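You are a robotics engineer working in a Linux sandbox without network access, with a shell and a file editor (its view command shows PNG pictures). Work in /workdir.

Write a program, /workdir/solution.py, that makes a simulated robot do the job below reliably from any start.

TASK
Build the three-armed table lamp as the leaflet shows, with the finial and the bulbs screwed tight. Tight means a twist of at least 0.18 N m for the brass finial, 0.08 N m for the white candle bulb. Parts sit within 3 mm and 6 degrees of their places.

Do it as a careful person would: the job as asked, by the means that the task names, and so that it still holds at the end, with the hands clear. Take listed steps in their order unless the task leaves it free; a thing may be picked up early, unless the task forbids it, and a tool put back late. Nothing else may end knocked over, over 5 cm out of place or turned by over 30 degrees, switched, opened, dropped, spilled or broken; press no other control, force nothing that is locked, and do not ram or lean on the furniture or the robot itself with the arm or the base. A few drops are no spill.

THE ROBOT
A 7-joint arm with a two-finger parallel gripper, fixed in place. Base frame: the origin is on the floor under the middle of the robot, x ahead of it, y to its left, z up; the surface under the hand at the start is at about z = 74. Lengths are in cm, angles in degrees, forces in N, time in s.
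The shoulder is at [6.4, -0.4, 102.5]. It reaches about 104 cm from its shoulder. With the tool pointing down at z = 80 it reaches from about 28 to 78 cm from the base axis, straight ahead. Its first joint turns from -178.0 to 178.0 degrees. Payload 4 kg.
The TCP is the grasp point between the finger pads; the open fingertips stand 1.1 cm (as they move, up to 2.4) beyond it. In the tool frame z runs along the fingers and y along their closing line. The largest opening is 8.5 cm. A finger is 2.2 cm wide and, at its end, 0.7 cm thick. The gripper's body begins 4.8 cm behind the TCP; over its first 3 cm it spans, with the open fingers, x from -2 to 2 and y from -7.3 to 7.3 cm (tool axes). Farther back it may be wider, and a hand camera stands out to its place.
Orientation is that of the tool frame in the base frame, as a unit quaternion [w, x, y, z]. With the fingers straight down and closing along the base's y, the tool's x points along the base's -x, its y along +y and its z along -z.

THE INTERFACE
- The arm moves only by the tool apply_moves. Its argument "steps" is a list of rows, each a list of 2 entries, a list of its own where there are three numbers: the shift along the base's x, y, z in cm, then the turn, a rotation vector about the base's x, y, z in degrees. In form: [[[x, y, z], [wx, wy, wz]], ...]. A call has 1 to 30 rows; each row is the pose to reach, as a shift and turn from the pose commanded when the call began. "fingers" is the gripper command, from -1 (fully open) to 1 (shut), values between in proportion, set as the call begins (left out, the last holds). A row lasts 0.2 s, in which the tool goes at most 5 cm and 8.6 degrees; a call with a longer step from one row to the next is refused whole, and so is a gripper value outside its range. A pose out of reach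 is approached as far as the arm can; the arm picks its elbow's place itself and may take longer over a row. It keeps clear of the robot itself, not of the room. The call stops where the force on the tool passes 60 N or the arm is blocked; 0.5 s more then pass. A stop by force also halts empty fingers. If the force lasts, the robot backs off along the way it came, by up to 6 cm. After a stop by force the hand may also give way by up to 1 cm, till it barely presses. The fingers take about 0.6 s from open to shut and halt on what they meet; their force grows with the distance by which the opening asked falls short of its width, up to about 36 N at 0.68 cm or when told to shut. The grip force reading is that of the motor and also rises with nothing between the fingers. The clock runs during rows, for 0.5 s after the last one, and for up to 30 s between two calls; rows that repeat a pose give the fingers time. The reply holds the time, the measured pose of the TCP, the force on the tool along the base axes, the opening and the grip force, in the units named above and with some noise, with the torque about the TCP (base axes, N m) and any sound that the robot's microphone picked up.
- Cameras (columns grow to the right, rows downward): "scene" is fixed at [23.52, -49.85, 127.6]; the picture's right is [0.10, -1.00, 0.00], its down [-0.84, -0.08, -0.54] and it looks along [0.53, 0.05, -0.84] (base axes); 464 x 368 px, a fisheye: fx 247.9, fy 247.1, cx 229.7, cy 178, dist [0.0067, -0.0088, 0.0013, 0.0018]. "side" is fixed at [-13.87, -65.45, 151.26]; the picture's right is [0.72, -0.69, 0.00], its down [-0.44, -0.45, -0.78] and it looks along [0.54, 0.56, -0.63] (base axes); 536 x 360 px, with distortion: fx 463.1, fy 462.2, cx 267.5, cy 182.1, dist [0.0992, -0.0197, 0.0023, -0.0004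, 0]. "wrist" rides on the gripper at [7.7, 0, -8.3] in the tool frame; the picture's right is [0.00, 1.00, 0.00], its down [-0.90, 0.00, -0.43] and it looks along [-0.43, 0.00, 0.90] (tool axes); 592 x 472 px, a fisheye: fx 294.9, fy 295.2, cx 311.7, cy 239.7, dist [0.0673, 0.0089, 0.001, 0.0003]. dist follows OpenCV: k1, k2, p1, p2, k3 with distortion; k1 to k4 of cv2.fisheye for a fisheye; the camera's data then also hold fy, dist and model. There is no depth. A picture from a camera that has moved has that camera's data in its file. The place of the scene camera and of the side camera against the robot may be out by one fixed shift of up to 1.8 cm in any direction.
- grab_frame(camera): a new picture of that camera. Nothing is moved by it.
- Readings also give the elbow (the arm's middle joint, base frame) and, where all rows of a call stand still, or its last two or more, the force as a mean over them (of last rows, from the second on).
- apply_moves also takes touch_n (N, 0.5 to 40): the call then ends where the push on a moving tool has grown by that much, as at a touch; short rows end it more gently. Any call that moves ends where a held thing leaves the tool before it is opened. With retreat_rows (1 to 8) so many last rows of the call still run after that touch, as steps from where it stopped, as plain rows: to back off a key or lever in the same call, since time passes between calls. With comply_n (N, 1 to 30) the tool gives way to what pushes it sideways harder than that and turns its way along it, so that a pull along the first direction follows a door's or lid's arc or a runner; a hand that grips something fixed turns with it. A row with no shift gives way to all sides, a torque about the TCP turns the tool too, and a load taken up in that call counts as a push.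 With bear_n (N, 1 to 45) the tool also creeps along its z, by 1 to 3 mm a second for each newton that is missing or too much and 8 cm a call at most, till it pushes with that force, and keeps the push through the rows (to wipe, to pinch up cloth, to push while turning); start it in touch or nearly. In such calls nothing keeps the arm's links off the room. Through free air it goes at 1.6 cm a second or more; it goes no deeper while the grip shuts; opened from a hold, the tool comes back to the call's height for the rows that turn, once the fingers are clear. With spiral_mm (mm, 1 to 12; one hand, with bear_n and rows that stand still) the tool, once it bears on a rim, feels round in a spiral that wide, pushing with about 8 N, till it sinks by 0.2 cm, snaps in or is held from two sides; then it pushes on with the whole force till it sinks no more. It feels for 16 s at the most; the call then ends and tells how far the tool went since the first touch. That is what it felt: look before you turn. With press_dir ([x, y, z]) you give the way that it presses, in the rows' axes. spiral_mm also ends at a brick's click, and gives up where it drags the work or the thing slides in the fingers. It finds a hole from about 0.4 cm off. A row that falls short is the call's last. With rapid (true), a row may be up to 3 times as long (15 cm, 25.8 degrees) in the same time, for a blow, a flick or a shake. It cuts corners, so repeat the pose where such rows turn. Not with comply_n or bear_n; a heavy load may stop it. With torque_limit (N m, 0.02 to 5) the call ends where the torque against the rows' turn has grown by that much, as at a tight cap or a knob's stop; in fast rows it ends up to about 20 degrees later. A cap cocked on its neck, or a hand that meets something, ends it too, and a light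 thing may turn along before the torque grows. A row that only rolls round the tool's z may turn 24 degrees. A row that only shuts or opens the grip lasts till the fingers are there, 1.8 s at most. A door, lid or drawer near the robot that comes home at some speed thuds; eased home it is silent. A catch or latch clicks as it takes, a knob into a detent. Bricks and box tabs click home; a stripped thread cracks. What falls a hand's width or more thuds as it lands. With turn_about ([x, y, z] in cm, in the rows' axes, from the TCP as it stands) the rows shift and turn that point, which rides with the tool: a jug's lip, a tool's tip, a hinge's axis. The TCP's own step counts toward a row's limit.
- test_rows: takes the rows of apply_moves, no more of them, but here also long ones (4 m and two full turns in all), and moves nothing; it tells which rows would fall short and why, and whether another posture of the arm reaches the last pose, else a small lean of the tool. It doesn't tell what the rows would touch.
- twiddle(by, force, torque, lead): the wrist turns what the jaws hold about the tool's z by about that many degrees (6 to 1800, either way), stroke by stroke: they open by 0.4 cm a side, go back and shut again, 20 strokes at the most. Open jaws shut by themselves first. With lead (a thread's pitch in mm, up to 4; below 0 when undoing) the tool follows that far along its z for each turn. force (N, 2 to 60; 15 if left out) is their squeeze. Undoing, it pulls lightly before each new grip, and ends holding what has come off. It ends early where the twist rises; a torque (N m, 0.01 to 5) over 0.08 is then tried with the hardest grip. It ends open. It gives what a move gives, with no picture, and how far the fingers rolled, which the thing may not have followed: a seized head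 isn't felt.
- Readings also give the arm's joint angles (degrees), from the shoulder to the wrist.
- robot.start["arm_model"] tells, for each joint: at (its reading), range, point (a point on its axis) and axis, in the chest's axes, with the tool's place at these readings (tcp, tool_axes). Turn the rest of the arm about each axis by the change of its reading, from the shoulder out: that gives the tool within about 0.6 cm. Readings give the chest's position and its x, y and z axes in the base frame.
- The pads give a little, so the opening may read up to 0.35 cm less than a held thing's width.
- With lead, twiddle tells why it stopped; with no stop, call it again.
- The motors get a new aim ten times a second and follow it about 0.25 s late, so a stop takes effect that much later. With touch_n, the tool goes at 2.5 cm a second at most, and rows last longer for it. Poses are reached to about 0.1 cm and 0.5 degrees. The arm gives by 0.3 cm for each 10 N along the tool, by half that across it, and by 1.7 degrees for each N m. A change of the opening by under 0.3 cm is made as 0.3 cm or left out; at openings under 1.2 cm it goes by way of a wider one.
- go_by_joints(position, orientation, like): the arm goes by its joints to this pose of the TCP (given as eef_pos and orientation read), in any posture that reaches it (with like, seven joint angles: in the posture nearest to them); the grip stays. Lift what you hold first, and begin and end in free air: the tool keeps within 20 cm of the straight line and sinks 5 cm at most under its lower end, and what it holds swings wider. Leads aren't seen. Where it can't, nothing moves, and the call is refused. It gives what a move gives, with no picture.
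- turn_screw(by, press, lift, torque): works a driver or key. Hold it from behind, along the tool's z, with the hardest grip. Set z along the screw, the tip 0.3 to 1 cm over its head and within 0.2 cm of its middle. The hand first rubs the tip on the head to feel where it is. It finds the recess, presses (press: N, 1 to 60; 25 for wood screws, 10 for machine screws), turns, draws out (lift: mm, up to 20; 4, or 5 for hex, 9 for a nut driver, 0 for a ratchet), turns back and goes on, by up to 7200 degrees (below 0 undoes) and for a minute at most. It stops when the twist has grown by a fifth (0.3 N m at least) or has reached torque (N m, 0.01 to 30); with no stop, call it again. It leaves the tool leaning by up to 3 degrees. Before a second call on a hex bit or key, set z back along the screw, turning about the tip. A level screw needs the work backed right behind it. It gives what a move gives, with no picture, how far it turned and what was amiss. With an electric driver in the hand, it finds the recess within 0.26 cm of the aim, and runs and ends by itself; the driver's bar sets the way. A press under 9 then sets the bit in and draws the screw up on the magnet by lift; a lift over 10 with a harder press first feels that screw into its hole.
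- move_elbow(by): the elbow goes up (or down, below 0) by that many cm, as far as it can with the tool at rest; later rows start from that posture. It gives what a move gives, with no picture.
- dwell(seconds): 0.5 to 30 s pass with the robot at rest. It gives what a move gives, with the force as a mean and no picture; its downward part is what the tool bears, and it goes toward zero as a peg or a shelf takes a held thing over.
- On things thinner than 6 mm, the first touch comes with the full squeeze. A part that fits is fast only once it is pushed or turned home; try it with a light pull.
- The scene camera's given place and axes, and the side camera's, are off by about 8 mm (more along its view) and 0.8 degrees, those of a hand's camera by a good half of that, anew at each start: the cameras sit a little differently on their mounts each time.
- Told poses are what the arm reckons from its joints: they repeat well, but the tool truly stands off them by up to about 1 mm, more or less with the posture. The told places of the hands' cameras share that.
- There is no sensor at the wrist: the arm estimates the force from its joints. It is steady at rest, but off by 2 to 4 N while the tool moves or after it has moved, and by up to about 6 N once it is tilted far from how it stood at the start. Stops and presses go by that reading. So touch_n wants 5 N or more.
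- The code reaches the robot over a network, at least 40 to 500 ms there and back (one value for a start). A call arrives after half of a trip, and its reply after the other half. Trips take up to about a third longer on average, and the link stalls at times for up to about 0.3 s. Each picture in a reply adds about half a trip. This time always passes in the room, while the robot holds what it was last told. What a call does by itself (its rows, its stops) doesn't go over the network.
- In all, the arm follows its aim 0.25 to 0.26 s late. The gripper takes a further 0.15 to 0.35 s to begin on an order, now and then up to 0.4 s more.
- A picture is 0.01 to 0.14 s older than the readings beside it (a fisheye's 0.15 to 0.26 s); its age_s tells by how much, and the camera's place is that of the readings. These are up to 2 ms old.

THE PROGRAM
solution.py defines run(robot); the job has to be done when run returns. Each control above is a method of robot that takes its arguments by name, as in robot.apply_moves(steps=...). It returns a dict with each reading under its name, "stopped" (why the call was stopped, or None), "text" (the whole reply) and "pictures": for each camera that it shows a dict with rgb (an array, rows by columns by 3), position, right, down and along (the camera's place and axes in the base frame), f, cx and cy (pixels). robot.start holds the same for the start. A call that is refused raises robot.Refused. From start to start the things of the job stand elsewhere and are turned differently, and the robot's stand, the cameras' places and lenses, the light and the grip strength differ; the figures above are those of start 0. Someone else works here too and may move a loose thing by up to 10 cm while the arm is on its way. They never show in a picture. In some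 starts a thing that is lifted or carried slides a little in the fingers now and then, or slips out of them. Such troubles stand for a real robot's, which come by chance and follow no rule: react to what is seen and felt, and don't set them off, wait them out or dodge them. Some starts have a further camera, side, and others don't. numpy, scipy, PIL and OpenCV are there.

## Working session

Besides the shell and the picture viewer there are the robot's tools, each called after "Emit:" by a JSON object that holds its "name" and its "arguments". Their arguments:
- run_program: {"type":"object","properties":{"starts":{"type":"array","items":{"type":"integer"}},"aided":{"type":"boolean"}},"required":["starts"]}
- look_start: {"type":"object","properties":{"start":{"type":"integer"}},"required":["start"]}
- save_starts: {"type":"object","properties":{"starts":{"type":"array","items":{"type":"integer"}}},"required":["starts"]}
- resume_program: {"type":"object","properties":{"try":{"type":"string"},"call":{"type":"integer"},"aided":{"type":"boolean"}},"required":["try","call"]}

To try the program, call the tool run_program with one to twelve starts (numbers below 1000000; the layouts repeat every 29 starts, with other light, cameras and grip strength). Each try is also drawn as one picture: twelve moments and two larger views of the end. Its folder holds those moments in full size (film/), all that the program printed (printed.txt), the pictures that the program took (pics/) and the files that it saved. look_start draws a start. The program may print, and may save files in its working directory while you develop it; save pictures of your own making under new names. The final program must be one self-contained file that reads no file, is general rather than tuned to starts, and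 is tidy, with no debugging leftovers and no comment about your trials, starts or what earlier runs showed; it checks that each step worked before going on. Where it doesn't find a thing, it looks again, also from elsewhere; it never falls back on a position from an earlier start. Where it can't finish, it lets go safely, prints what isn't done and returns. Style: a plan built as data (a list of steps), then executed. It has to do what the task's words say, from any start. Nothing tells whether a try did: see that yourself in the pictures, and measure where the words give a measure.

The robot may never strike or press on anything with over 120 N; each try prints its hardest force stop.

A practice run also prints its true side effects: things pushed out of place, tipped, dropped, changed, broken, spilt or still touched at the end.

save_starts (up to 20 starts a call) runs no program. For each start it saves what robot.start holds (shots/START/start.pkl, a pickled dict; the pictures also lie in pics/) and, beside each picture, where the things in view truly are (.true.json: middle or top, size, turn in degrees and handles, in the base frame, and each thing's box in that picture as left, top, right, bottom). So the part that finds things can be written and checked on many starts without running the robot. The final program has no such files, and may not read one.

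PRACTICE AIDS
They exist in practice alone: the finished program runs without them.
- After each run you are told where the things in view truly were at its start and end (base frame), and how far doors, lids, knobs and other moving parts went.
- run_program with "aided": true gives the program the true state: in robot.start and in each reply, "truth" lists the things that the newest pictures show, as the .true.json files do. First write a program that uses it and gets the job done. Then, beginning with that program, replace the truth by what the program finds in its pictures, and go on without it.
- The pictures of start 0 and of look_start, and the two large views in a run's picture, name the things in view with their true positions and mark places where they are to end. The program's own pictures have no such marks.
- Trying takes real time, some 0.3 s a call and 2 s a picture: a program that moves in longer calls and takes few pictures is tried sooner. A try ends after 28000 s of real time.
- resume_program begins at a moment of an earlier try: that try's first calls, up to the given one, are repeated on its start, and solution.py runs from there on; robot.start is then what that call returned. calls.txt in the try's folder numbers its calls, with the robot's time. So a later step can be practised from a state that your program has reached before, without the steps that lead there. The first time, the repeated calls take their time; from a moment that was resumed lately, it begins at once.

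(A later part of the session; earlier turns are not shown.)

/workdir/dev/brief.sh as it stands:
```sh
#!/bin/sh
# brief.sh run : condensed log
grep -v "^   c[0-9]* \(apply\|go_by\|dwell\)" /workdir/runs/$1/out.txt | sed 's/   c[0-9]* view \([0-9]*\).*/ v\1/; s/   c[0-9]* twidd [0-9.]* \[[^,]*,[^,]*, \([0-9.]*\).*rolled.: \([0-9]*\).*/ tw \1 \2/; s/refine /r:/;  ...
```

```bash
cd /workdir; cat src/50_planner.py src/90_dev.py
```

```text
# ---------------------------------------------------------------- planning moves

# The pads meet a part `height` above its foot, where it is `width` wide, `bite` behind the fingertips.
Grip = collections.namedtuple('Grip', 'height bite width')
GRIPS = {'baluster': [Grip(2.75, 1.3, 3.7)], 'collar': [Grip(.6, 1, 3.2)], 'finial': [Grip(2.6, 1.3, 2.8)],
         'cup': [Grip(1, 1, 5.8)], 'sleeve': [Grip(2.8, 1.1, 2.7)], 'bulb': [Grip(4.7, 1.4, 3.4), Grip(.7, .7, 1.2)],
         'shade': [Grip(9.7, 1.7, 5.8), Grip(4.5, 1.3, 5.8)]}
PLAY = 1.1
HOVER = 12
TWIST_RISE = 6.5
CRUISE = TABLE + 11.5

# Where a part is to rest, at which tilt, and from how far above it has to come down.
Target = collections.namedtuple('Target', 'spot tilt rise')
# A pose of the tool that is reached straight from above, with the joint angles up there.
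Descent = collections.namedtuple('Descent', 'cost tool width rise joints')


def hand_points(width):
    return np.vstack([finger_shape(round(min(width, 8.5), 1)).skin, WRIST_SHAPE.skin])


def lean_cost(degrees):
    return abs(degrees) / 40 + (degrees / 60) ** 4


def grasps(body, skews):
    """Rows of (cost, tool pose, width) for taking a resting part, the plainest first."""
    axis = body.pose.axis
    if abs(axis[2]) > .7:
        lines = [(0, turn(axis, spin) @ unit(np.cross(axis, EX))) for spin in range(0, 360, 15)]
    else:
        level = unit(np.cross(EZ, axis))
        lines = [(abs(roll) / 8 + abs(skew) / 4, turn(EZ, skew) @ turn(axis, roll) @ level * side)
                 for side, roll, skew in itertools.product((1, -1), range(-36, 37, 12), skews)]
    rows = []
    for grip, (cost, y), lean in itertools.product(GRIPS[body.kind], lines, range(-70, 71, 10)):
        z = turn(y, lean) @ unit(y * y[2] - EZ)
        tool = Pose(body.pose.out(EZ * grip.height) - z * (fingertip(grip.width) - grip.bite),
                    np.stack([np.cross(y, z), y, z], 1))
        lowest = min(tool.out(finger_shape(round(grip.width + play, 1)).skin)[:, 2].min() for play in (0, PLAY))
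        lift = max(0, TABLE + .25 - lowest)
        if lift < (1.2 if abs(axis[2]) > .7 else .6 * grip.bite) and lift * abs(y[2]) < .1:
            rows.append((cost + lean_cost(lean), tool.shifted(EZ * lift), grip.width))
    return sorted(rows, key=lambda row: row[0])


def upright(grasp):
    """A rotation of the tool that stands the held part upright."""
    return Rotation.align_vectors([EZ, EY], [grasp.axis, EY], [1e6, 1])[0].as_matrix()


class Planner:
    """Finds poses and routes for the hand that keep clear of the known things."""
    ROBOT = Body('robot', Pose(), Shape(tube(0, 19, 0, 112), step=20))

    def __init__(self, kinematics, things):
        self.kinematics, self.things = kinematics, things
        self.failed, self.reserved = [], np.zeros((0, 3))

    def gap(self, points, limit, skip=None):
        low, high = points.min(0) - limit, points.max(0) + limit
        for body in (*self.things, self.ROBOT):
            if body is not skip and np.linalg.norm(np.clip(body.middle, low, high) - body.middle) < body.shape.radius:
                limit = body.gap(points, limit)
        return limit

    def forearm_is_clear(self, joints):
        _, wrist, elbow = self.kinematics.forward(joints)
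        return min(wrist[2], elbow[2]) > TABLE + 7.5 and self.gap(np.linspace(wrist, elbow, 9)[:7], 7) >= 7

    def descent(self, tool, width, rise, part=None):
        """Checks the way straight down to a pose, with the fingers open around a part of this width."""
        hand = tool.out(hand_points(width + PLAY))
        if hand[:, 2].min() < TABLE + .1 or tool.out(WRIST_SHAPE.skin)[:, 2].min() < TABLE + 1:
            return None
        postures = self.kinematics.postures(tool.shifted(EZ * rise), tool)
        way = next((way for way in postures if self.forearm_is_clear(way[1])), None)
        if way is None or part and part.gap(hand, .3) < .3:
            return None
        gap = self.gap(hand, 2, part)
        if gap < .3 or any(self.gap(hand[::2] + EZ * up, .3, part) < .3 for up in np.arange(rise, 0, -2)):
            return None
        tried = sum(np.linalg.norm(tool.p - old.p) < 3 and np.trace(tool.R.T @ old.R) > 2.8 for old in self.failed)
        return Descent(max(map(self.kinematics.strain, way)) + .7 * (2 - gap) ** 2 + 3 * tried,
                       tool, width, rise, way[0])

    def placing(self, kind, grasp, width, target, joints=None):
        """The best descent that sets a part down on the target; `grasp` is its pose in the tool frame."""
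        stood, found = upright(grasp), []
        for tilt, heading in itertools.product({target.tilt, -target.tilt}, range(0, 360, 15)):
            goal = resting_pose(kind, target.spot, tilt, heading)
            R = goal.R @ stood
            descent = self.descent(Pose(goal.p - R @ grasp.p, R), width, target.rise)
            if descent:
                awkward = 2 * goal.axis @ unit((goal.p - self.kinematics.shoulder) * (1, 1, 0))
                detour = 0 if joints is None else np.linalg.norm(descent.joints - joints) / 200
                lean = lean_cost(angle_between(descent.tool.axis, -EZ))
                found.append(descent._replace(cost=descent.cost + awkward + detour + lean))
        return min(found, key=lambda descent: descent.cost, default=None)

    def picking(self, part, target, skews=(0,)):
        """The best descent for taking the part so that it can be set down on the target."""
        best, placings = None, {}
        for cost, tool, width in grasps(part, skews):
            if best and cost > best.cost:
                break
            grasp = tool.inverse() @ part.pose
            key = (*np.round(grasp.axis, 1), round(grasp.p @ grasp.axis / 3))
            if placings.get(key, True) is None:
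                continue
            descent = self.descent(tool, width, HOVER, part)
            if descent and (not best or cost + descent.cost < best.cost):
                if key not in placings:
                    placings[key] = self.placing(part.kind, grasp, width, target._replace(rise=target.rise + 1.5))
                if placings[key]:
                    descent = descent._replace(cost=cost + descent.cost + max(0, placings[key].cost))
                    best = min(best or descent, descent, key=lambda d: d.cost)
        return best

    def twisting(self, part, point, width):
        """The best descent of the upright hand to this point, over a part that is to be screwed in."""
        found = filter(None, (self.descent(Pose(point, hand_down(heading)), width, TWIST_RISE, part)
                              for heading in range(0, 360, 15)))
        return min(found, key=lambda descent: descent.cost - descent.joints[6] / 100, default=None)

    def pull_needed(self, lamp):
        """The shift of the lamp toward the robot that lets the upright hand get over each bulb."""
        inward = unit((self.kinematics.shoulder - lamp.pose.p) * (1, 1, 0))
        over_bulbs = lamp.pose.out(SOCKETS) + EZ * (15.3 + TWIST_RISE)
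        for distance in np.arange(0, 20, .25):
            if all(self.kinematics.postures(Pose(point + inward * distance, hand_down(0))) for point in over_bulbs):
                break
        return inward * (distance + .7) * (distance > 0)

    def free_spots(self, part, area):
        """A few roomy spots in easy reach; `area` is the hull of places known to be on the table."""
        spots = table_grid(*WORK_AREA, 2).reshape(-1, 3)
        spots = spots[(spots[:, :2] @ area.equations[:, :2].T + area.equations[:, 2]).max(1) < -4]
        taken = np.vstack([self.reserved, *[body.skin for body in self.things if body is not part]])[:, :2]
        room = KDTree(taken).query(spots[:, :2])[0] - part.shape.radius
        merit = np.minimum(room, 8) - .2 * abs(np.linalg.norm((spots - self.kinematics.shoulder)[:, :2], axis=1) - 52)
        chosen = []
        for i in np.argsort(-merit):
            if len(chosen) < 3 and room[i] > .5 and all(np.linalg.norm(spots[i] - spot) > 10 for spot in chosen):
                chosen.append(spots[i])
        return chosen

    def route(self, start, goal, load):
        """Postures that lead from start to goal over the things; `load` are the points that ride on the tool."""
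        def poses(a, b):
            return [(q, self.kinematics.forward(q)[0].out(load)) for q in np.linspace(a, b, 2 + int(abs(b - a).max() / 3))]

        def clear(a, b, margin, floor):
            return all(points[:, 2].min() >= floor and self.gap(points, margin) >= margin and self.forearm_is_clear(q)
                       for q, points in poses(a, b))

        def lifted(q, height):
            """The posture with the shoulder turned up until the load is this high."""
            q = q.copy()
            while self.kinematics.forward(q)[0].out(load)[:, 2].min() < height and q[1] > -60:
                q[1] -= .5
            return q

        legs = 1 + int((abs(goal - start) / (45, 40, 45, 40, 50, 40, 170)).max())
        for height in (CRUISE + extra for extra in (1, 4, 7, 10, 14, 18, 24, 32)):
            path = [lifted(q, height) for q in np.linspace(start, goal, legs + 1)]
            if (all(clear(a, b, 2.5, CRUISE - 1) for a, b in zip(path, path[1:]))
                    and clear(start, path[0], 0, TABLE) and clear(path[-1], goal, .2, TABLE)):
                path = [start, *path, goal]
                return [b for a, b in zip(path, path[1:]) if abs(b - a).max() > .1] or [goal]
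        raise Setback('there is no free route')



# ==== development hooks
import pickle, builtins, time, traceback, sys
_f = open('out.txt', 'w'); _t0 = time.time(); _log = open('log.pkl', 'wb'); _n = [0, 0]
def _say(*a): builtins.print(*a, file=_f, flush=True)
def print(*a): _say('PRINT', *a); builtins.print(str(' '.join(map(str, a)))[:110])
np.set_printoptions(suppress=True, precision=2, linewidth=220)
def _wrap(cls, name, after=None, before=None):
    old = getattr(cls, name)
    def new(self, *a, **k):
        if before: before(self, *a, **k)
        r = old(self, *a, **k)
        if after: after(self, r, *a, **k)
        return r
    setattr(cls, name, new)
def _pose(p): return (p.p, p.R)
def _after_call(self, r, control, **k):
    _n[0] += 1; o = self.reading
    known = ('stopped', 'text', 'time_s', 'eef_pos', 'orientation', 'contact_force', 'ft_torque', 'width', 'grasp_force', 'joint angles', 'elbow', "joints allow a turn about the tool's z of", 'chest position', 'chest axes', 'truth', 'pictures', 'mean force', 'arm_model')
    extra = {a: v for a, v in o.items() if a not in known and not a.startswith('stopped')}
    if control != 'dwell' or r or 'sound' in str(extra):
        _say(f'   c{_n[0]}', control[:5], o['time_s'], o['eef_pos'], np.round(k['steps'][-1], 2).ravel().tolist() if 'steps' in k else '', 'F', o['contact_force'], 'w', o['width'], 'j', np.round(o['joint angles']).astype(int).tolist(), ('STOP ' + r[:170]) if r else '', extra or '')
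_wrap(Arm, 'call', _after_call)
_View = View.__init__
def _view(self, camera, picture, width): _View(self, camera, picture, width); self.picture = picture
View.__init__ = _view
def _after_look(self, v):
    _n[0] += 1; p = dict(v.picture); p['rgb'] = cv2.imencode('.png', p['rgb'])[1]; del v.picture
    who = [f.name for f in traceback.extract_stack() if f.name not in ('new', '_after_look', 'look_at_held', 'line_up')][-1]
    pickle.dump(dict(who=who, picture=p, width=v.width, told=_pose(self.camera.told), mount=_pose(self.camera.mount), things=[(b.kind, *_pose(b.pose)) for b in self.things], held=self.held and (self.held.kind, *_pose(self.held.pose)), mounted=[(b.kind, b.pose.p) for b in self.mounted], joints=self.arm.joints, truth=self.arm.reading.get('truth'), call=_n[0]), _log); _log.flush()
    if who != 'look_around': _say(f'   c{_n[0]} view {_n[1]} {who}')
    _n[1] += 1
_wrap(Builder, 'look', _after_look)
_refine = Builder.refine
def _ref(self, body, views, *a, **k):
    p = body.middle
    try: _refine(self, body, views, *a, **k)
    finally: _say('      refine', body.kind, body.middle - p, np.array(agreement(body, views[-1:], self.bodies)))
Builder.refine = _ref
def _held(self, view):
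    _say('      held', self.held.kind, self.grasp.p, np.degrees(self.grasp.axis), round(agreement(self.held, [view], self.things)[0], 2), '' if self.grip_is_sure else 'UNSURE')
_wrap(Builder, 'look_at_held', _held)
_wrap(Builder, 'pick', lambda s, r, p, d: _say('      grasp', s.grasp.p, np.degrees(s.grasp.axis)), lambda s, p, d: _say('  pick', p.kind, p.middle, p.pose.axis, 'cost %.1f lean %.0f' % (d.cost, angle_between(d.tool.axis, -EZ))))
_wrap(Builder, 'lower', lambda s, r, *a, **k: _say('      lower', s.held.kind, round(r, 2)))
_wrap(Builder, 'carry_out', None, lambda s, st: _say('STEP', st.name, 'c%d' % _n[0], s.arm.reading['time_s'], int(time.time() - _t0), int(time.process_time())))
for _name in ('set_down', 'deliver', 'screw_tight', 'look_around'): _wrap(Builder, _name, None, lambda s, *a, _name=_name: _say('  ' + _name, 'view', _n[1]))
_wrap(Arm, 'twist', lambda s, r, *a: _say('      twist', round(r, 3)))
_find = find
def find(*a, **k):
    r = _find(*a, **k); _say('  found', [(b.kind, b.middle.round(1).tolist(), round(angle_between(b.pose.axis, EZ))) for b in r]); return r
_run = run
def run(robot):
    try: _run(robot)
    except Exception: _say(traceback.format_exc()); raise
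    _say('END', int(time.time() - _t0), int(time.process_time()))
```

```bash
cd /workdir; cat src/60_builder.py
```

```text
# ---------------------------------------------------------------- building

# A part's foot passes the `top` of its peg and comes to rest at `height` above the table, give or take `slack`.
Seat = collections.namedtuple('Seat', 'height slack top')
SEATS = {'baluster': Seat(5.55, .5, 14.4), 'collar': Seat(11.9, .5, 14.4), 'finial': Seat(13.85, .28, 14.4),
         'cup': Seat(6.05, .35, 10.7), 'sleeve': Seat(6.52, .35, 10.7), 'bulb': Seat(9.5, .4, 10.7),
         'shade': Seat(6.48, .35, 17.5)}
# Screwing takes a part `travel` cm down, by `pitch` mm a turn. Twists in N m: the one to `aim` at, and the `least`.
Thread = collections.namedtuple('Thread', 'travel pitch aim least')
THREADS = {'finial': Thread(.78, 1.2, .31, .23), 'bulb': Thread(.8, 2.6, .155, .115)}
NEARLY_ON_TABLE = (1, 1, .02, .001, .001, .3)
AWKWARD = 7
# The tilts at which a part is put down, the best first. A cup that is let go on its edge tips upright.
STOPOVER_TILTS = {**RESTING_TILTS, 'cup': (0, 50, 70, 180)}
# How far over the table a part may be let go, where the fingertips stand out below it.
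RELEASE_GAPS = (0, .4, .8, 1.5)
BETWEEN_PADS = (.3, .05, .3, .05, .05, .05)
ON_SEAT = (.2, .2, .01, .05, .05, .05)
# Sideways offsets at which a part that has landed on a rim is tried again.
HOPS = [np.zeros(3)] + [turn(EZ, angle) @ EX * radius for radius, count in ((.11, 6), (.22, 10))
                        for angle in np.arange(count) * 360 / count]


class Builder:
    """Keeps track of the things on the table and carries out the steps of the plan."""

    def __init__(self, robot):
        self.robot, self.arm = robot, Arm(robot)
        self.camera = Camera(robot.start['pictures']['wrist'], self.arm.tool)
        self.things, self.mounted, self.doubted, self.put_down = [], [], set(), set()
        self.planner = Planner(self.arm.kinematics, self.things)
        self.lamp = self.table_area = self.held = self.grasp = None
        self.grip_is_sure = True

    # -- looking

    @property
    def bodies(self):
        return [*self.things, self.held] if self.held else self.things

    def missing(self):
        return collections.Counter(COUNTS) - collections.Counter(body.kind for body in self.bodies + self.mounted)

    def look(self):
        self.arm.call('dwell', seconds=.5)
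        self.check_held()
        view = View(self.camera, self.robot.grab_frame(camera='wrist')['pictures']['wrist'], self.arm.width)
        if self.held:
            self.held.pose = view.tool @ self.grasp
        return view

    def look_around(self, radius, azimuths):
        """Pictures from an arc high over the table, looking along it first one way and then the other."""
        kinematics, views = self.arm.kinematics, []
        for side in (1, -1) if self.arm.joints[6] > 0 else (-1, 1):
            for azimuth in side * np.array(azimuths):
                tool = Pose(kinematics.shoulder + about_z(azimuth) @ (radius, 0, 3.5), hand_down(azimuth + 90 * side))
                self.travel(kinematics.inverse(tool))
                views.append(self.look())
        return views

    def survey(self, step=None):
        """Finds every thing anew, with more views from elsewhere as long as one is missing."""
        if not self.held:
            self.arm.set_fingers(8.5)
        views = []
        for radius, azimuths in ((55, (70, 45, 20, -5, -30)), (63, (55, 30, 5, -20)), (40, (60, 25, -10, -45))):
            views += self.look_around(radius, azimuths)
            self.things[:] = [body for body in self.things if settle(body, views, self.bodies, 3)]
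            if self.lamp not in self.things:
                lamp = find_lamp(self.lamp.shape if self.lamp else SHAPES['base'], views)
                if lamp is None:
                    continue
                self.lamp = lamp
                self.things.append(lamp)
            if step and self.missing()[step.kind]:
                part = Body(step.kind, self.seat_pose(step))
                if settle(part, views, self.bodies, 2):
                    self.things.append(part)
            self.things += find(self.missing(), views, self.bodies)
            if not self.missing():
                break
        if self.lamp not in self.things:
            raise Setback('the lamp base was not found')
        if self.table_area is None:
            fit(self.things, views, self.things, ON_TABLE, (1, 0), calibrate=True)
            self.table_area = ConvexHull(np.vstack([body.middle for body in self.things] + [self.lamp.skin])[:, :2])

    def check_surroundings(self, view, spot):
        """Raises a setback when a thing near the spot is no longer where it was."""
        for body in self.things:
            if body not in self.doubted and np.linalg.norm((body.middle - spot)[:2]) < 22 + body.shape.radius:
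                trial, others = copy.copy(body), [other for other in self.bodies if other is not body]
                fit([trial], [view], others, ON_TABLE, (3, 0))
                share, count = agreement(trial, [view], others)
                if count > 30 and share < .3:
                    self.doubted.add(body)
                    raise Setback(f'the {body.kind} seems to have moved')

    def refine(self, body, views, spread=ON_TABLE):
        """Fits a thing that should be about where it was."""
        if not confirm(body, views, self.bodies, spread):
            raise Setback(f'the {body.kind} is not where it should be')

    def refine_lamp(self, views):
        pose = self.lamp.pose
        self.lamp.pose = Pose((*pose.p[:2], TABLE), about_z(bearing(pose.R[:, 0])))
        self.refine(self.lamp, views, NEARLY_ON_TABLE)

    def look_at_held(self):
        """Takes a picture, and takes note if the held part has slid in the fingers."""
        view, held = self.look(), self.held
        trials = [Body(held.kind, held.pose.shifted(EZ * slid)) for slid in (0, -.5, .5)]
        for trial in trials:
            fit([trial], [view], self.things, BETWEEN_PADS, (10, 5, 2, 0, 0), view.tool.R)
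        best = max(trials, key=lambda trial: evidence(trial, [view], self.things))
        before, after = (agreement(body, [view], self.things)[0] for body in (held, best))
        # One picture tells too little about how far off a rounded part is.
        rounded = held.kind in THREADS
        if after > max(PRESENT, before + .15) and view.shift_seen(held, best.pose) > (.17 if rounded else .07):
            held.pose, self.grasp = best.pose, view.tool.inverse() @ best.pose
            self.grip_is_sure &= not rounded
        return view

    def check_held(self):
        if self.held and self.arm.width < .6:
            raise Setback(f'the {self.held.kind} has slipped out of the fingers')

    # -- moving

    def travel(self, joints):
        load = hand_points(self.arm.width)[::3]
        if self.held:
            load = np.vstack([load, self.grasp.out(self.held.shape.skin)])
        for posture in self.planner.route(self.arm.joints, joints, load):
            self.arm.swing(posture)

    def steer(self, now, goal, **options):
        """Goes straight from the pose `now`, as a picture gives it, to `goal`."""
        self.arm.go(goal.p - now.p, rotvec(goal.R @ now.R.T), **options)

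    def steer_held(self, view, foot, axis):
        """Brings the held part's foot to this point, with its axis along `axis`."""
        R = Rotation.align_vectors([axis], [self.held.pose.axis])[0].as_matrix() @ view.tool.R
        self.steer(view.tool, Pose(foot - R @ self.grasp.p, R), step=1)

    def held_height(self):
        return (self.arm.tool @ self.grasp).p[2]

    def lower(self, height, force=6):
        """Lowers the held part until it touches. Returns how far its foot then is above `height`."""
        self.arm.move(EZ * (height - .7 - self.held_height()), step=.25, touch_n=force)
        return self.held_height() - height

    def let_go(self, rise):
        part, self.held = self.held, None
        part.pose = self.arm.tool @ self.grasp
        self.things.append(part)
        self.arm.set_fingers(self.arm.width + PLAY)
        self.arm.go(EZ * rise, step=1)
        return part

    def back_off(self):
        """Rises clear of the things, as far as the arm can."""
        self.arm.call('dwell', seconds=1.5)
        if self.arm.width < .6:
            self.held = None
        if not self.held:
            self.arm.set_fingers(self.arm.width + .5)
        self.arm.move(EZ * np.clip(TABLE + 30 - self.arm.tool.p[2], 0, HOVER), step=1)

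    # -- handling parts

    def pick(self, part, descent):
        planned = descent.tool.inverse() @ part.pose
        self.planner.failed.append(descent.tool)
        self.arm.set_fingers(descent.width + PLAY)
        self.travel(descent.joints)
        views = []
        for height in (HOVER / 2, 0):
            views.append(self.look())
            self.refine(part, views)
            self.check_surroundings(views[-1], part.middle)
            self.steer(views[-1].tool, (part.pose @ planned.inverse()).shifted(EZ * height), step=.5, touch_n=8)
        self.arm.set_fingers(0)
        view = self.look()
        if abs(self.arm.width - descent.width) > .8:
            raise Setback(f'the fingers closed to {self.arm.width:.1f} cm on the {part.kind}')
        pinched = part.pose.out(EZ * part.pose.into(view.tool.p))
        part.pose = part.pose.shifted(-view.tool.R @ (EY * view.tool.into(pinched)))
        if part.kind not in THREADS:
            fit([part], [view], self.things, ON_TABLE, (4, 2, 0, 0))
        self.things.remove(part)
        self.held, self.grasp, self.grip_is_sure = part, view.tool.inverse() @ part.pose, True
        self.arm.go(EZ * descent.rise, step=1)

    def stopovers(self, part):
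        """Targets on the table from which the part could be taken afresh."""
        spots = self.planner.free_spots(part, self.table_area)
        return [Target(spot, tilt, HOVER) for tilt in STOPOVER_TILTS[part.kind] for spot in spots]

    def set_down(self):
        """Puts the held part on a free spot of the table, upright if that can be done."""
        kind = self.held.kind
        for gap, target in itertools.product(RELEASE_GAPS, self.stopovers(self.held)):
            raised = target._replace(spot=target.spot + EZ * gap)
            descent = self.planner.placing(kind, self.grasp, self.arm.width, raised, self.arm.joints)
            if descent:
                break
        else:
            raise Setback(f'there is no room to put the {kind} down')
        goal = (descent.tool @ self.grasp).shifted(-EZ * gap)
        self.travel(descent.joints)
        view = self.look_at_held()
        self.check_surroundings(view, target.spot)
        self.steer_held(view, goal.p + EZ * (HOVER - 2), goal.axis)
        if self.lower(goal.p[2] + gap) > .8:
            raise Setback(f'the {kind} met something above the table')
        part = self.let_go(descent.rise)
        part.pose = goal
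        self.put_down.add(part)
        view = self.look()
        fit([part], [view], self.things, ON_TABLE, (14, 6))
        self.refine(part, [view])

    def set_aside(self, parts):
        """Moves one of the parts to a free spot in easy reach. Tells whether the hand could get at one."""
        for part in parts:
            for target in self.stopovers(part):
                descent = self.planner.picking(part, target, (0, -15, 15, -30, 30))
                if descent:
                    self.pick(part, descent)
                    self.set_down()
                    return True
        return False

    def seat_pose(self, step):
        return self.lamp.pose @ Pose(step.peg + EZ * SEATS[step.kind].height)

    def seat_target(self, step):
        seat = SEATS[step.kind]
        return Target(self.seat_pose(step).p, 0, max(seat.top - seat.height + 3, 7))

    def seated_part(self, step):
        seat = self.seat_pose(step)
        return next((body for body in self.things if body.kind == step.kind and body.pose.axis[2] > .96
                     and within(seat.into([body.pose.p]), (-.8, -.8, -1.3), (.8, .8, .4)).size), None)

    def fetch(self, step):
        """Takes the handiest part of the kind. If none goes to its seat easily in one grip, moves one first."""
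        parts = [body for body in self.things if body.kind == step.kind]
        if not parts:
            raise Setback(f'no {step.kind} was found')
        options = [(self.planner.picking(part, self.seat_target(step)), part) for part in parts]
        options = [option for option in options if option[0]]
        descent, part = min(options, key=lambda option: option[0].cost, default=(None, None))
        if (not descent or descent.cost > AWKWARD and part not in self.put_down) and self.set_aside(parts):
            return
        if descent:
            return self.pick(part, descent)
        neighbours = {body: body.gap(parts[0].skin, 8) for body in self.things
                      if body.kind in SEATS and body not in parts}
        if not self.set_aside([body for body in sorted(neighbours, key=neighbours.get) if neighbours[body] < 8]):
            raise Setback(f'the hand cannot get at the {step.kind}')

    def line_up(self, step):
        """Steers the held part until its foot is just over the peg."""
        views = []
        for _ in range(3):
            views.append(self.look_at_held())
            self.refine_lamp(views[:1] + views[1:][-1:])
            foot = self.lamp.pose.out(step.peg + EZ * (SEATS[step.kind].top + .7))
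            if not self.grip_is_sure or np.linalg.norm((foot - self.held.pose.p) * (1, 1, .2)) < .045:
                break
            self.steer_held(views[-1], foot, EZ)

    def feel_for_seat(self, step):
        """Lowers the held part, here and there around the peg, until it rests on its seat. Tells whether it does."""
        middle, height, slack = self.arm.tool.p, self.seat_pose(step).p[2], SEATS[step.kind].slack
        for hop in HOPS:
            if hop.any():
                self.arm.go(EZ * .3)
                self.arm.go((middle + hop - self.arm.tool.p) * (1, 1, 0))
            if self.lower(height) < slack or self.lower(height, 9) < slack:
                return self.held_height() > height - slack
        return False

    def deliver(self, step):
        """Sets the held part on its seat. If this grip doesn't allow that, it is to be taken afresh."""
        descent = self.planner.placing(step.kind, self.grasp, self.arm.width, self.seat_target(step), self.arm.joints)
        if not descent:
            return self.set_down()
        self.planner.failed.append(descent.tool)
        self.travel(descent.joints)
        above = self.arm.tool.p
        self.line_up(step)
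        if not (self.grip_is_sure and self.feel_for_seat(step)):
            self.grip_is_sure = False
            return self.arm.go(EZ * (above - self.arm.tool.p), step=.5)
        part = self.let_go(descent.rise)
        view = self.look()
        self.refine_lamp([view])
        self.confirm_seated(step, part, view)

    def confirm_seated(self, step, part, view):
        """Makes sure that the part is on its peg, however far it has gone down its thread."""
        for sunk in np.linspace(0, THREADS[step.kind].travel, 3) if step.kind in THREADS else (0,):
            part.pose = self.seat_pose(step).shifted(-EZ * sunk)
            if confirm(copy.copy(part), [view], [self.lamp], ON_SEAT):
                return
        raise Setback(f'the {step.kind} is not on its seat')

    def tighten(self, thread):
        """Turns on in small steps with the hardest grip, and returns the greatest twist that the part took."""
        width, twists = self.arm.width, [0]
        if self.arm.joints[6] < -115:
            self.arm.go(np.zeros(3), EZ * 60)
        self.arm.set_fingers(0)
        while twists[-1] < thread.aim and len(twists) < 16:
            twists.append(self.arm.twist(thread.aim))
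        self.arm.set_fingers(width)
        return max(twists)

    def screw_tight(self, step, part):
        thread, grip = THREADS[step.kind], GRIPS[step.kind][0]
        lift = EZ * (grip.height + fingertip(grip.width) - 1.5)
        descent = self.planner.twisting(part, part.pose.p + lift, grip.width)
        if not descent:
            raise Setback(f'the hand cannot get over the {step.kind}')
        self.planner.failed.append(descent.tool)
        self.arm.set_fingers(grip.width + PLAY)
        self.travel(descent.joints)
        view = self.look()
        self.refine_lamp([view])
        self.confirm_seated(step, part, view)
        self.steer(view.tool, Pose(self.seat_pose(step).p + lift, descent.tool.R), step=.5, touch_n=8)
        for _ in range(6):
            if self.arm.call('twiddle', by=1800, force=20, torque=thread.least, lead=thread.pitch):
                break
        twist = self.tighten(thread)
        self.arm.go(EZ * descent.rise, step=1)
        if twist < thread.least:
            raise Setback(f'the {step.kind} took a twist of only {twist:.2f} N m')
        view = self.look()
        self.refine_lamp([view])
        loose, tight = (Body(step.kind, self.seat_pose(step).shifted(-EZ * sunk)) for sunk in (0, thread.travel))
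        if agreement(tight, [view], [self.lamp])[0] < agreement(loose, [view], [self.lamp])[0]:
            raise Setback(f'the {step.kind} has not gone down its thread')

    # -- the steps of the plan

    def install(self, step):
        for _ in range(16):
            part = self.seated_part(step)
            if part:
                break
            if not self.held:
                self.fetch(step)
            elif self.held.kind == step.kind and self.grip_is_sure:
                self.deliver(step)
            else:
                self.set_down()
        else:
            raise Setback(f'no grip brings the {step.kind} to its seat')
        at = step.peg + EZ * SEATS[step.kind].height
        if step.kind in THREADS:
            self.screw_tight(step, part)
            at -= EZ * THREADS[step.kind].travel
        self.things.remove(part)
        self.mounted.append(Body(step.kind, Pose(at)))
        self.lamp.shape = Shape(*self.lamp.shape.solids, *[Lathe(s.a, s.paint, at) for s in part.shape.solids])

    def draw_lamp_near(self, step):
        """Slides the lamp by its rod toward the robot if the upright hand couldn't reach a bulb."""
        lamp = self.lamp
        pull = self.planner.pull_needed(lamp)
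        if not pull.any():
            return
        path = self.planner.reserved = np.vstack([lamp.skin + pull * share for share in (.5, 1)])
        for part in [body for body in self.things if body.kind in SEATS and body.gap(path, .7) < .7]:
            self.set_aside([part])
        tools = [Pose(lamp.pose.out(EZ * 11), hand_down(bearing(pull) + side)) for side in (90, -90, 60, -60, 0)]
        descent = next(filter(None, (self.planner.descent(tool, 1.4, 8) for tool in tools)), None)
        if not descent:
            raise Setback('the hand cannot get at the rod')
        self.arm.set_fingers(descent.width + PLAY)
        self.travel(descent.joints)
        view = self.look()
        self.refine_lamp([view])
        self.steer(view.tool, Pose(lamp.pose.out(EZ * 11), descent.tool.R), step=.5, touch_n=8)
        self.arm.set_fingers(0)
        before = self.arm.tool.p
        self.arm.move(pull, step=.3)
        self.arm.set_fingers(descent.width + PLAY)
        lamp.pose = lamp.pose.shifted(self.arm.tool.p - before)
        self.arm.move(EZ * descent.rise, step=1)
        view = self.look()
        fit([lamp], [view], self.things, ON_TABLE, (16, 8))
        self.refine_lamp([view])

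    def finish(self, step):
        self.back_off()
        if self.held:
            self.set_down()
        kinematics = self.arm.kinematics
        self.travel(kinematics.inverse(Pose(kinematics.shoulder + (38, 0, 8), hand_down(0))))

    def carry_out(self, step):
        """Does one step, with a new look and a new try after each setback. Tells whether it is done."""
        self.doubted.clear()
        self.planner.failed.clear()
        for attempt in range(8):
            try:
                if attempt:
                    self.back_off()
                    self.survey(step)
                step.action(self, step)
                return True
            except Setback as setback:
                print(f'{step.name}: {setback}')
        return False


# ---------------------------------------------------------------- the plan

Step = collections.namedtuple('Step', 'name action kind peg', defaults=(None, None))
PLAN = [
    Step('find the parts', Builder.survey),
    Step('bring the lamp within reach', Builder.draw_lamp_near),
    *[Step(f'fit the {kind}', Builder.install, kind, np.zeros(3)) for kind in ('baluster', 'collar', 'finial')],
    *[Step(f'fit {kind} {number}', Builder.install, kind, socket)
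      for kind in ('cup', 'sleeve', 'bulb', 'shade') for number, socket in enumerate(SOCKETS, 1)],
    Step('stand clear', Builder.finish),
]


def run(robot):
    builder = Builder(robot)
    for index, step in enumerate(PLAN):
        if not builder.carry_out(step):
            builder.carry_out(PLAN[-1])
            print('Not done:', ', '.join(rest.name for rest in PLAN[index:]))
            return
    print('The lamp is built.')
```

```bash
cd /workdir; cat dev/lib.py dev/t3.py dev/ed.py dev/step.sh dev/stat.py dev/exp_drop2.py; ls runs; du -sh runs; free -m; df -h /workdir
```

```text
import os; os.environ['OMP_NUM_THREADS']='1'; os.environ['OPENBLAS_NUM_THREADS']='1'
import glob,pickle,sys,time,json
_src=''.join(open(f).read() for f in sorted(glob.glob('/workdir/src/[1-8]*.py')))
open('/tmp/all.py','w').write(_src)
exec(compile(_src,'/tmp/all.py','exec'))
np.set_printoptions(suppress=True,precision=2,linewidth=200)
def sheet(ims,cols,scale=1):
    ims=[cv2.resize(i,None,fx=scale,fy=scale,interpolation=cv2.INTER_AREA) if scale!=1 else i for i in ims]
    while len(ims)%cols: ims.append(np.zeros_like(ims[0]))
    return np.vstack([np.hstack(ims[i:i+cols]) for i in range(0,len(ims),cols)])
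def tool_of(r): return Pose(r['eef_pos'], Rotation.from_quat(np.roll(r['orientation'], -1)).as_matrix())
def load11(s):
    st=pickle.load(open(f'/workdir/shots/{s}/start.pkl','rb')); L=pickle.load(open(f'/workdir/runs/011_start{s}/log.pkl','rb'))
    cam=Camera(st['pictures']['wrist'],tool_of(st)); V=[]
    T={}
    for l in L:
        if l[0]=='again': continue
        v=View(cam,l[3],8.5); v.rgb=l[3]['rgb']; V.append(v)
        for t in l[2].get('truth',[]): T[tuple(t['centre'])]=t
    return st,cam,V,list(T.values())
def draw(v,bodies,others=None,scale=1,crop=None):
    im=cv2.resize(v.rgb[...,::-1],None,fx=scale,fy=scale,interpolation=cv2.INTER_CUBIC)
    for b in bodies:
        P,T,N=b.edges(v.pose.p,.012*np.linalg.norm(b.middle-v.pose.p)); ok=v.sees(P+.03*N+.1*unit(v.pose.p-P),others or bodies)
        for p in (v.project(P[ok])+.5)*scale-.5: cv2.circle(im,tuple(int(x) for x in np.rint(p)),0 if scale<3 else 1,(0,255,0),-1)
    return im
def kind_of(t):
    n=t['name']
    for k in ('base','baluster','collar','finial','cup','sleeve','bulb','shade'):
        if k in n: return k
def true_bodies(T):
    B=[]
    for t in T:
        k=kind_of(t); c=np.array(t['centre'])
        if k=='base':
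            R=about_z(t['yaw']+90); B.append(Body(k,Pose([*(c-R@EX*1.3)[:2],74],R)))
        elif t['tilt']==0: B.append(Body(k,Pose([*c[:2],74])))
    return B
def load11c(s):
    st,cam,V,T=load11(s); p,R,vs,bs=pickle.load(open('/workdir/dev/cal11.pkl','rb'))[s]
    cam.mount=Pose(p,R)
    for v,t in zip(V,vs): v.tool=Pose(*t); v.window=cam.window(8.5)
    return st,cam,V,T,[Body(k,Pose(p,R)) for k,p,R in bs]
def loadw(s):
    st,cam,V,T=load11(s); p,R,bs=pickle.load(open(f'/workdir/dev/world{s}.pkl','rb')); cam.mount=Pose(p,R)
    for v in V: v.window=cam.window(8.5)
    return st,cam,V,T,[Body(k,Pose(p,R)) for k,p,R in bs]
def paintim(v):
    C=dict(brass=(0,160,255),pink=(180,100,255),blue=(255,80,0),white=(255,255,255),wood=(40,90,40),black=(90,0,90),grey=(90,90,90))
    return np.clip(sum(p[...,None]*np.array(C[k]) for k,p in v.paints.items())*(.3+.7*v.window[...,None]),0,255).astype(np.uint8)
def crop(v,b,others,size=260):
    t=v.trace(b,others,0)
    uv=v.project(b.skin); c=(uv.min(0)+uv.max(0))/2; h=np.ptp(uv,axis=0).max()/2+5; k=size/(2*h)
    M=np.array([[k,0,size/2-k*c[0]],[0,k,size/2-k*c[1]]]); im=cv2.warpAffine(np.ascontiguousarray(v.rgb[...,::-1]),M,(size,size),flags=cv2.INTER_CUBIC)
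    if t is not None:
        for p,o,s in zip(v.project(t.points),t.offset,t.strength):
            cv2.circle(im,tuple(int(x) for x in np.rint(M@[*p,1])),1,(255,0,0) if s<.3 else (0,255,0) if abs(o)<.9 else (0,0,255),-1)
    return im
def plan_im(B,extra=(),k=3):
    im=np.full((int(115*k),int(140*k),3),245,np.uint8); f=lambda P:np.rint(np.c_[(75-P[:,1])*k,(115-P[:,0])*k]).astype(np.int32)
    C=dict(leaflet=(200,200,200),base=(120,160,160),rack=(120,180,220),baluster=(255,0,0),collar=(0,160,200),finial=(0,80,200),cup=(0,200,255),sleeve=(0,160,0),bulb=(60,60,60),shade=(160,120,255))
    for r in (30,72): cv2.circle(im,tuple(int(x) for x in f(np.array([[6,0.]]))[0]),int(r*k),(200,200,255))
    for b in B:
        for p in f(b.skin): cv2.circle(im,tuple(int(x) for x in p),1 if b.kind in FURNISHINGS else 0,C[b.kind],-1)
    for P in extra:
        for p in f(P): cv2.circle(im,tuple(int(x) for x in p),0,(0,0,255),-1)
    return im
def readlog(run):
    L=[]
    with open(f'/workdir/runs/{run}/log.pkl','rb') as f:
        while True:
            try: L.append(pickle.load(f))
            except Exception: break
    return L
def restore(e,cam=None):
    p=dict(e['picture']); p['rgb']=cv2.imdecode(p['rgb'],1)
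    if cam is None: cam=Camera(p,Pose()); cam.told=Pose(*e['told']); cam.mount=Pose(*e['mount'])
    v=View(cam,p,e['width']); v.rgb=p['rgb']
    B=[Body(k,Pose(a,R)) for k,a,R in e['things']]
    for b in B:
        if b.kind=='base' and e['mounted']: b.shape=Shape(*b.shape.solids,*[Lathe(s.a,s.paint,at) for k,at in e['mounted'] for s in SHAPES[k].solids])
    h=e['held'] and Body(e['held'][0],Pose(*e['held'][1:]))
    return v,B,h
def marked(v,B,scale=1):
    im=cv2.resize(v.rgb[...,::-1],None,fx=scale,fy=scale,interpolation=cv2.INTER_CUBIC)
    for b in B:
        t=v.trace(b,B,0)
        if t is not None:
            for p,o,s in zip((v.project(t.points)+.5)*scale-.5,t.offset,t.strength):
                cv2.circle(im,tuple(int(x) for x in np.rint(p)),1,(255,0,0) if s<.3 else (0,255,0) if abs(o)<1 else (0,0,255),-1)
    return im
class FakeRobot:
    class Refused(Exception): pass
    def __init__(s,n): s.start=pickle.load(open(f'/workdir/shots/{n%29}/start.pkl','rb'))
def builder_at(run,i):
    L=readlog(run.replace('_','_start')); v,B,h=restore(L[i]); b=Builder(FakeRobot(int(run.split('_')[1]))); b.camera=v.camera
    b.things[:]=B; b.lamp=[x for x in B if x.kind=='base'][0]; b.held=h; b.grasp=h and v.tool.inverse()@h.pose
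    b.mounted=[Body(k,Pose(p)) for k,p in L[i]['mounted']]
    B0=next(e for e in L if e['things']); b.table_area=ConvexHull(np.array([Body(k,Pose(p,R)).middle[:2] for k,p,R in B0['things']]))
    return b,v,L
import sys; sys.path.insert(0,'/workdir/dev')
from lib import *
for s in map(int,sys.argv[1:]):
    st,cam,V,T=load11(s); V=V[:10]; t=time.time()
    B=[find_lamp(SHAPES['base'],V)]
    B+=find(collections.Counter(COUNTS)-collections.Counter(['base']),V,B)
    miss=[t for t in T if not any(b.kind==kind_of(t) and np.linalg.norm(b.middle-t['centre'])<(.4 if b.kind!='base' else 3.2) and abs(angle_between(b.pose.axis,EZ)-t['tilt'])<8 for b in B)]
    print(s,len(B),min((round(agreement(b,V,B)[0],2),b.kind) for b in B),round(time.time()-t,1),flush=True)
    if miss: print('   MISS',[(t['name'],t['centre']) for t in miss],[(b.kind,b.middle,b.pose.axis) for b in B if b.kind in [kind_of(t) for t in miss]])
    pickle.dump((cam.mount.p,cam.mount.R,[(b.kind,b.pose.p,b.pose.R) for b in B]),open(f'dev/world{s}.pkl','wb'))
def edit(f,*pairs):
    f='/workdir/src/'+f; s=open(f).read()
    for p in pairs:
        if len(p)==2:
            assert p[0] in s,(f,p[0]); s=s.replace(p[0],p[1],1)
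        else:
            a=s.index(p[0]); b=s.index(p[1],a); s=s[:a]+p[2]+s[b:]
    open(f,'w').write(s)
#!/bin/sh
# step.sh 014_2 "bulb 1" [chars]
/workdir/dev/brief.sh $(echo $1 | sed 's/_/_start/') | grep "^STEP fit $2" | sed 's/ lower [a-z]*/ L/g; s/ held [a-z]*/ H/g; s/ look_around view [0-9]*//g' | cut -c1-${3:-1800}
import sys,re,glob,collections,numpy as np
np.set_printoptions(suppress=True,precision=2,linewidth=200)
L=collections.defaultdict(list); H=collections.defaultdict(list)
for f in sorted(glob.glob(f'/workdir/runs/{sys.argv[1]}_start*/out.txt')):
    T=open(f).read(); row=[]
    for blk in T.split('STEP ')[3:]:
        m=re.match(r'fit (?:the )?(\w+) ?(\d)?',blk)
        if not m: continue
        k=m.group(1); lo=[float(x) for x in re.findall(r'lower \w+ (\S+)',blk)]
        if lo: L[k].append(lo[-1])
        n=len(lo)-blk.count('  set_down view'); tag=(f'x{n}' if n>1 else '')+'S'*blk.count('  set_down view')+'!'*blk.count('PRINT fit')+('U' if 'UNSURE' in blk else '')+('~snd' if 'sound' in blk else '')
        if tag: row.append(k[:3]+(m.group(2) or '')+tag)
        for h in re.findall(r'held \w+ (.*)',blk):
            v=[float(x) for x in re.findall(r'-?\d+\.?\d*',h)]
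            if len(v)==7: H[k].append(v)
    print(f.split('/')[-2][4:],' '.join(row),T.strip().split('\n')[-1][:30])
for k in L:
    h=np.array(H[k]); print(k,'lower',np.percentile(L[k],[0,10,50,90,100]),'agree',np.percentile(h[:,6],[0,10,50]))


_done = set()
def _mess(kind, tilt):
    def act(b, step):
        global RELEASE_GAPS
        if b.held: b.set_down()
        if step.name in _done: return
        P = sorted([p for p in b.things if p.kind == kind and p.pose.axis[2] > .9], key=lambda p: abs(np.linalg.norm(p.middle[:2]) - 58))
        for gap, part in itertools.product((0, 1, 2, 3.5, 5, 8), P):
            for spot in b.planner.free_spots(part, b.table_area)[:2]:
                d = b.planner.picking(part, Target(spot + EZ * gap, tilt, HOVER))
                if d:
                    b.pick(part, d); _done.add(step.name); _say('MESS', kind, tilt, gap)
                    old = STOPOVER_TILTS[kind], RELEASE_GAPS; STOPOVER_TILTS[kind] = (tilt,); RELEASE_GAPS = (gap, gap + 1, gap + 3)
                    try: b.set_down()
                    finally: STOPOVER_TILTS[kind], RELEASE_GAPS = old; b.put_down.clear()
                    return
        _say('MESS', kind, tilt, 'impossible')
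    return Step(f'mess {kind} {tilt}', act)
_drops = {}
_line_up = Builder.line_up
def _lu(self, step):
    if step.name in _drops:
        d = _drops.pop(step.name); _say('MESS drop', step.name, d)
        self.arm.move(about_z(d[1]) @ EX * d[0] + EZ); self.arm.set_fingers(self.arm.width + 1.5); self.arm.set_fingers(0)
    return _line_up(self, step)
Builder.line_up = _lu
_run2 = run
def run(robot):
    rng = np.random.default_rng(int(abs(robot.start['pictures']['scene']['position'][0]) * 100))
    v = rng.integers(2)
    _say('VARIANT', v)
    if v: PLAN[2:2] = [_mess('cup', 140), _mess('sleeve', 90)]
    else:
        for i in rng.choice(np.arange(2, 17), 4, replace=False): _drops[PLAN[i].name] = (rng.uniform(2, 7), rng.uniform(0, 360))
    _run2(robot)
003_start4
004_start0
005_start0
006_start0
007_start0
008_start0
009_start0
010_start0
011_start0
011_start1
011_start10
011_start11
011_start2
011_start3
011_start4
011_start5
011_start6
011_start7
011_start8
011_start9
012_start0
012_start6
013_start0
014_start1
014_start12
014_start17
014_start2
014_start20
014_start3
014_start4
014_start5
014_start7
014_start9
015_start0
015_start10
015_start11
015_start14
015_start6
015_start8
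016_start0
017_start0
018_start0
019_start0
020_start0
021_start0
022_start0
023_start0
024_start12
024_start17
025_start13
025_start15
025_start16
025_start18
025_start19
025_start21
025_start22
025_start23
025_start24
025_start25
025_start27
025_start28
4.0G	runs
               total        used        free      shared  buff/cache   available
Mem:            3984         325        2134          13        1755        3658
Swap:              0           0           0
Filesystem      Size  Used Avail Use% Mounted on
/dev/vda        252G  5.5G   76G   7% /
```

```bash
cd /workdir; grep -h "twidd" runs/025_start*/out.txt runs/024*/out.txt runs/015*/out.txt | sed 's/.*j \[[^]]*\]//' | sed 's/[0-9.-]\+/N/g' | sort | uniq -c | sort -rn | head; dev/step.sh 025_21 "the finial" 3000; for s in 15 16 18 19 22 24 25 28 13; do echo $s; awk '/^STEP/{st=$0} /twist/{a[st]=a[st]" "$2} END{for(k in a) print k, a[k]}' runs/025_start$s/out.txt | cut -c1-220; done
```

```text
     63   {'fingers rolled': N, 'strokes': N}
     53  STOP the twist at the wrist rose to the torque asked for {'fingers rolled': N, 'strokes': N}
STEP fit the finial c165 349.7 744 72 pick finial [50.93 -40.05 75.36] [-.94 .32 .1] cost 3.6 lean 40 v42 r:finial [-.02 -. -.] [.9 50.] v43 r:finial [-.01 -. -.] [.76 64.] v44PRINT fit the finial: a straight move ended early: stopped in row 9: the H left the tool; the commanded pose is now the measured one found [('finial', [51.6, -39.2, 75.4], 84)] pick finial [51.56 -39.18 75.36] [-.91 .4 .1] cost 4.2 lean 40 v55 r:finial [.06 .03 -.] [.76 71.] v56 r:finial [-.02 .02 -.] [.63 80.] v57 grasp [-1.37 -.01 3.35] [39.81 .09 -41.2] deliver view 58 v58 H [-1.37 -.01 3.35] [39.81 .09 -41.2] .31  r:base [.01 -.02 -.] [.73 214.] v59 H [-1.19 .06 2.54] [43.43 -.45 -37.36] .91 UNSURE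 r:base [-.01 . -.01] [.74 265.] set_down view 60 v60 H [-1.19 .06 2.54] [43.43 -.45 -37.36] .32 UNSURE L .75 v61 r:finial [-. -. .] [.96 33.] pick finial [55.01 6.69 76.14] [. -. 1.] cost .0 lean 0 v62 r:finial [.02 -.04 .] [.78 49.] v63 r:finial [.01 -. .] [.77 68.] v64 grasp [.06 -.01 3.73] [.01 .17 -57.3] deliver view 65 v65 H [.06 -.01 3.73] [.01 .17 -57.3] .58  r:base [-. .01 .01] [.84 345.] v66 H [.06 -.01 3.73] [.01 .17 -57.3] .52  r:base [. -.03 .01] [.8 440.] v67 H [.06 -.01 3.73] [.01 .17 -57.3] .53  r:base [-.02 . -.] [.8 404.] L .0 v68 r:base [. -.02 .01] [.82 313.] screw_tight view 69 v69 r:base [.03 .01 .01] [.86 337.] tw 90.95 1030 tw 90.55 910 tw 90.56 219 twist .165 twist .185 twist .205 twist .215 twist .18 twist .17 twist .175 twist .215 twist .185 twist .22 twist .195 twist .185 twist .2 twist .175 twist .17PRINT fit the finial: the finial took a twist of only .22 N m found [] screw_tight view 80 v80 r:base [.08 -.04 .01] [.85 362.] tw 91.37 2 twist .175 twist .195 twist .2 twist .185 twist .18 twist .195 twist .195 twist .135 twist .185 twist .185 twist .2 twist .19 twist .185 twist .2 twist .185PRINT fit the finial: the finial took a twist of only .20 N m found [] screw_tight view 91 v91 r:base [.01 -.07 .] [.85 368.] tw 91.34 23 twist .155 twist .195 twist .21 twist .18 twist .165 twist .216 twist .18 twist .2 twist .195 twist .205 twist .185 twist .15 twist .18 twist .195 twist .205PRINT fit the finial: the finial took a twist of only .22 N m found [] screw_tight view 102 v102 r:base [.03 -.02 .02] [.8 383.] tw 91.35 1 twist .2 twist .205 twist .195 twist .16 twist .215 twist .205 twist .22 twist .165 twist .195 twist .185 twist .205 twist .175 twist .185 twist .16 twist .18PRINT fit the finial: the finial took a twist of only .22 N m found [] screw_tight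 view 113 v113 r:base [.01 -.06 .] [.84 381.] tw 91.32 1 twist .17 twist .22 twist .22 twist .195 twist .195 twist .205 twist .205 twist .17 twist .195 twist .195 twist .215 twist .205 twist .19 twist .215 twist .24 v114 r:base [-.03 -.01 .01] [.82 321.]
15
STEP fit bulb 1 c385 978.8 1445 101  twidd 0.125 0.135 0.155
STEP fit bulb 3 c503 1479.2 2240 133  twidd 0.12 0.15 0.3
STEP fit the finial c114 213.6 640 71  twidd 0.285 0.275 0.26 0.25 0.245 0.27 0.206 0.235 0.245 0.26 0.235 0.245 0.28 0.274 0.231
STEP fit bulb 2 c432 1238.8 1999 125  twidd 0.175
16
STEP fit the finial c95 198.0 549 49  twidd 0.22 0.241 0.245 0.27 0.216 0.245 0.26 0.225 0.241 0.255 0.249 0.261 0.229 0.229 0.19
STEP fit bulb 1 c395 955.3 1327 87  twidd 0.125 0.31
STEP fit bulb 2 c471 1195.8 1959 126  twidd 0.145 0.15 0.155
18
STEP fit bulb 3 c713 2066.8 2585 173  twidd 0.141 0.155
STEP fit bulb 2 c666 1863.7 2363 167  twidd 0.135 0.15 0.155
STEP fit bulb 1 c618 1667.9 2160 159  twidd 0.155
STEP fit the finial c130 286.2 594 62  twidd 0.22 0.31
19
STEP fit bulb 3 c546 1581.4 2304 144  twidd 0.135 0.155
STEP fit bulb 1 c441 1123.9 1545 112  twidd 0.15 0.205
STEP fit the finial c155 306.7 687 85  twidd 0.241 0.279 0.244 0.227 0.29 0.23 0.173 0.244 0.214 0.301 0.12 0.235 0.265 0.213 0.295
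STEP fit bulb 2 c491 1373.9 2079 137  twidd 0.13 0.105 0.155
22
STEP fit bulb 3 c506 1446.3 2249 136  twidd 0.13 0.13 0.155
STEP fit the finial c156 292.2 713 69  twidd 0.31 0.315
STEP fit bulb 1 c404 950.4 1415 97  twidd 0.12 0.18
STEP fit bulb 2 c455 1238.8 2028 129  twidd 0.115 0.15 0.155
24
STEP fit bulb 2 c434 1228.0 2037 147  twidd 0.146 0.155
STEP fit bulb 3 c557 1602.1 2388 166  twidd 0.137 0.145 0.155
STEP fit the finial c158 316.8 791 83  twidd 0.356
STEP fit bulb 1 c384 944.3 1408 112  twidd 0.125 0.185
25
28
STEP fit the finial c142 260.7 647 70  twidd 0.3 0.3 0.31 0.335
13
STEP fit the finial c82 178.5 505 53  twidd 0.29 0.311
```

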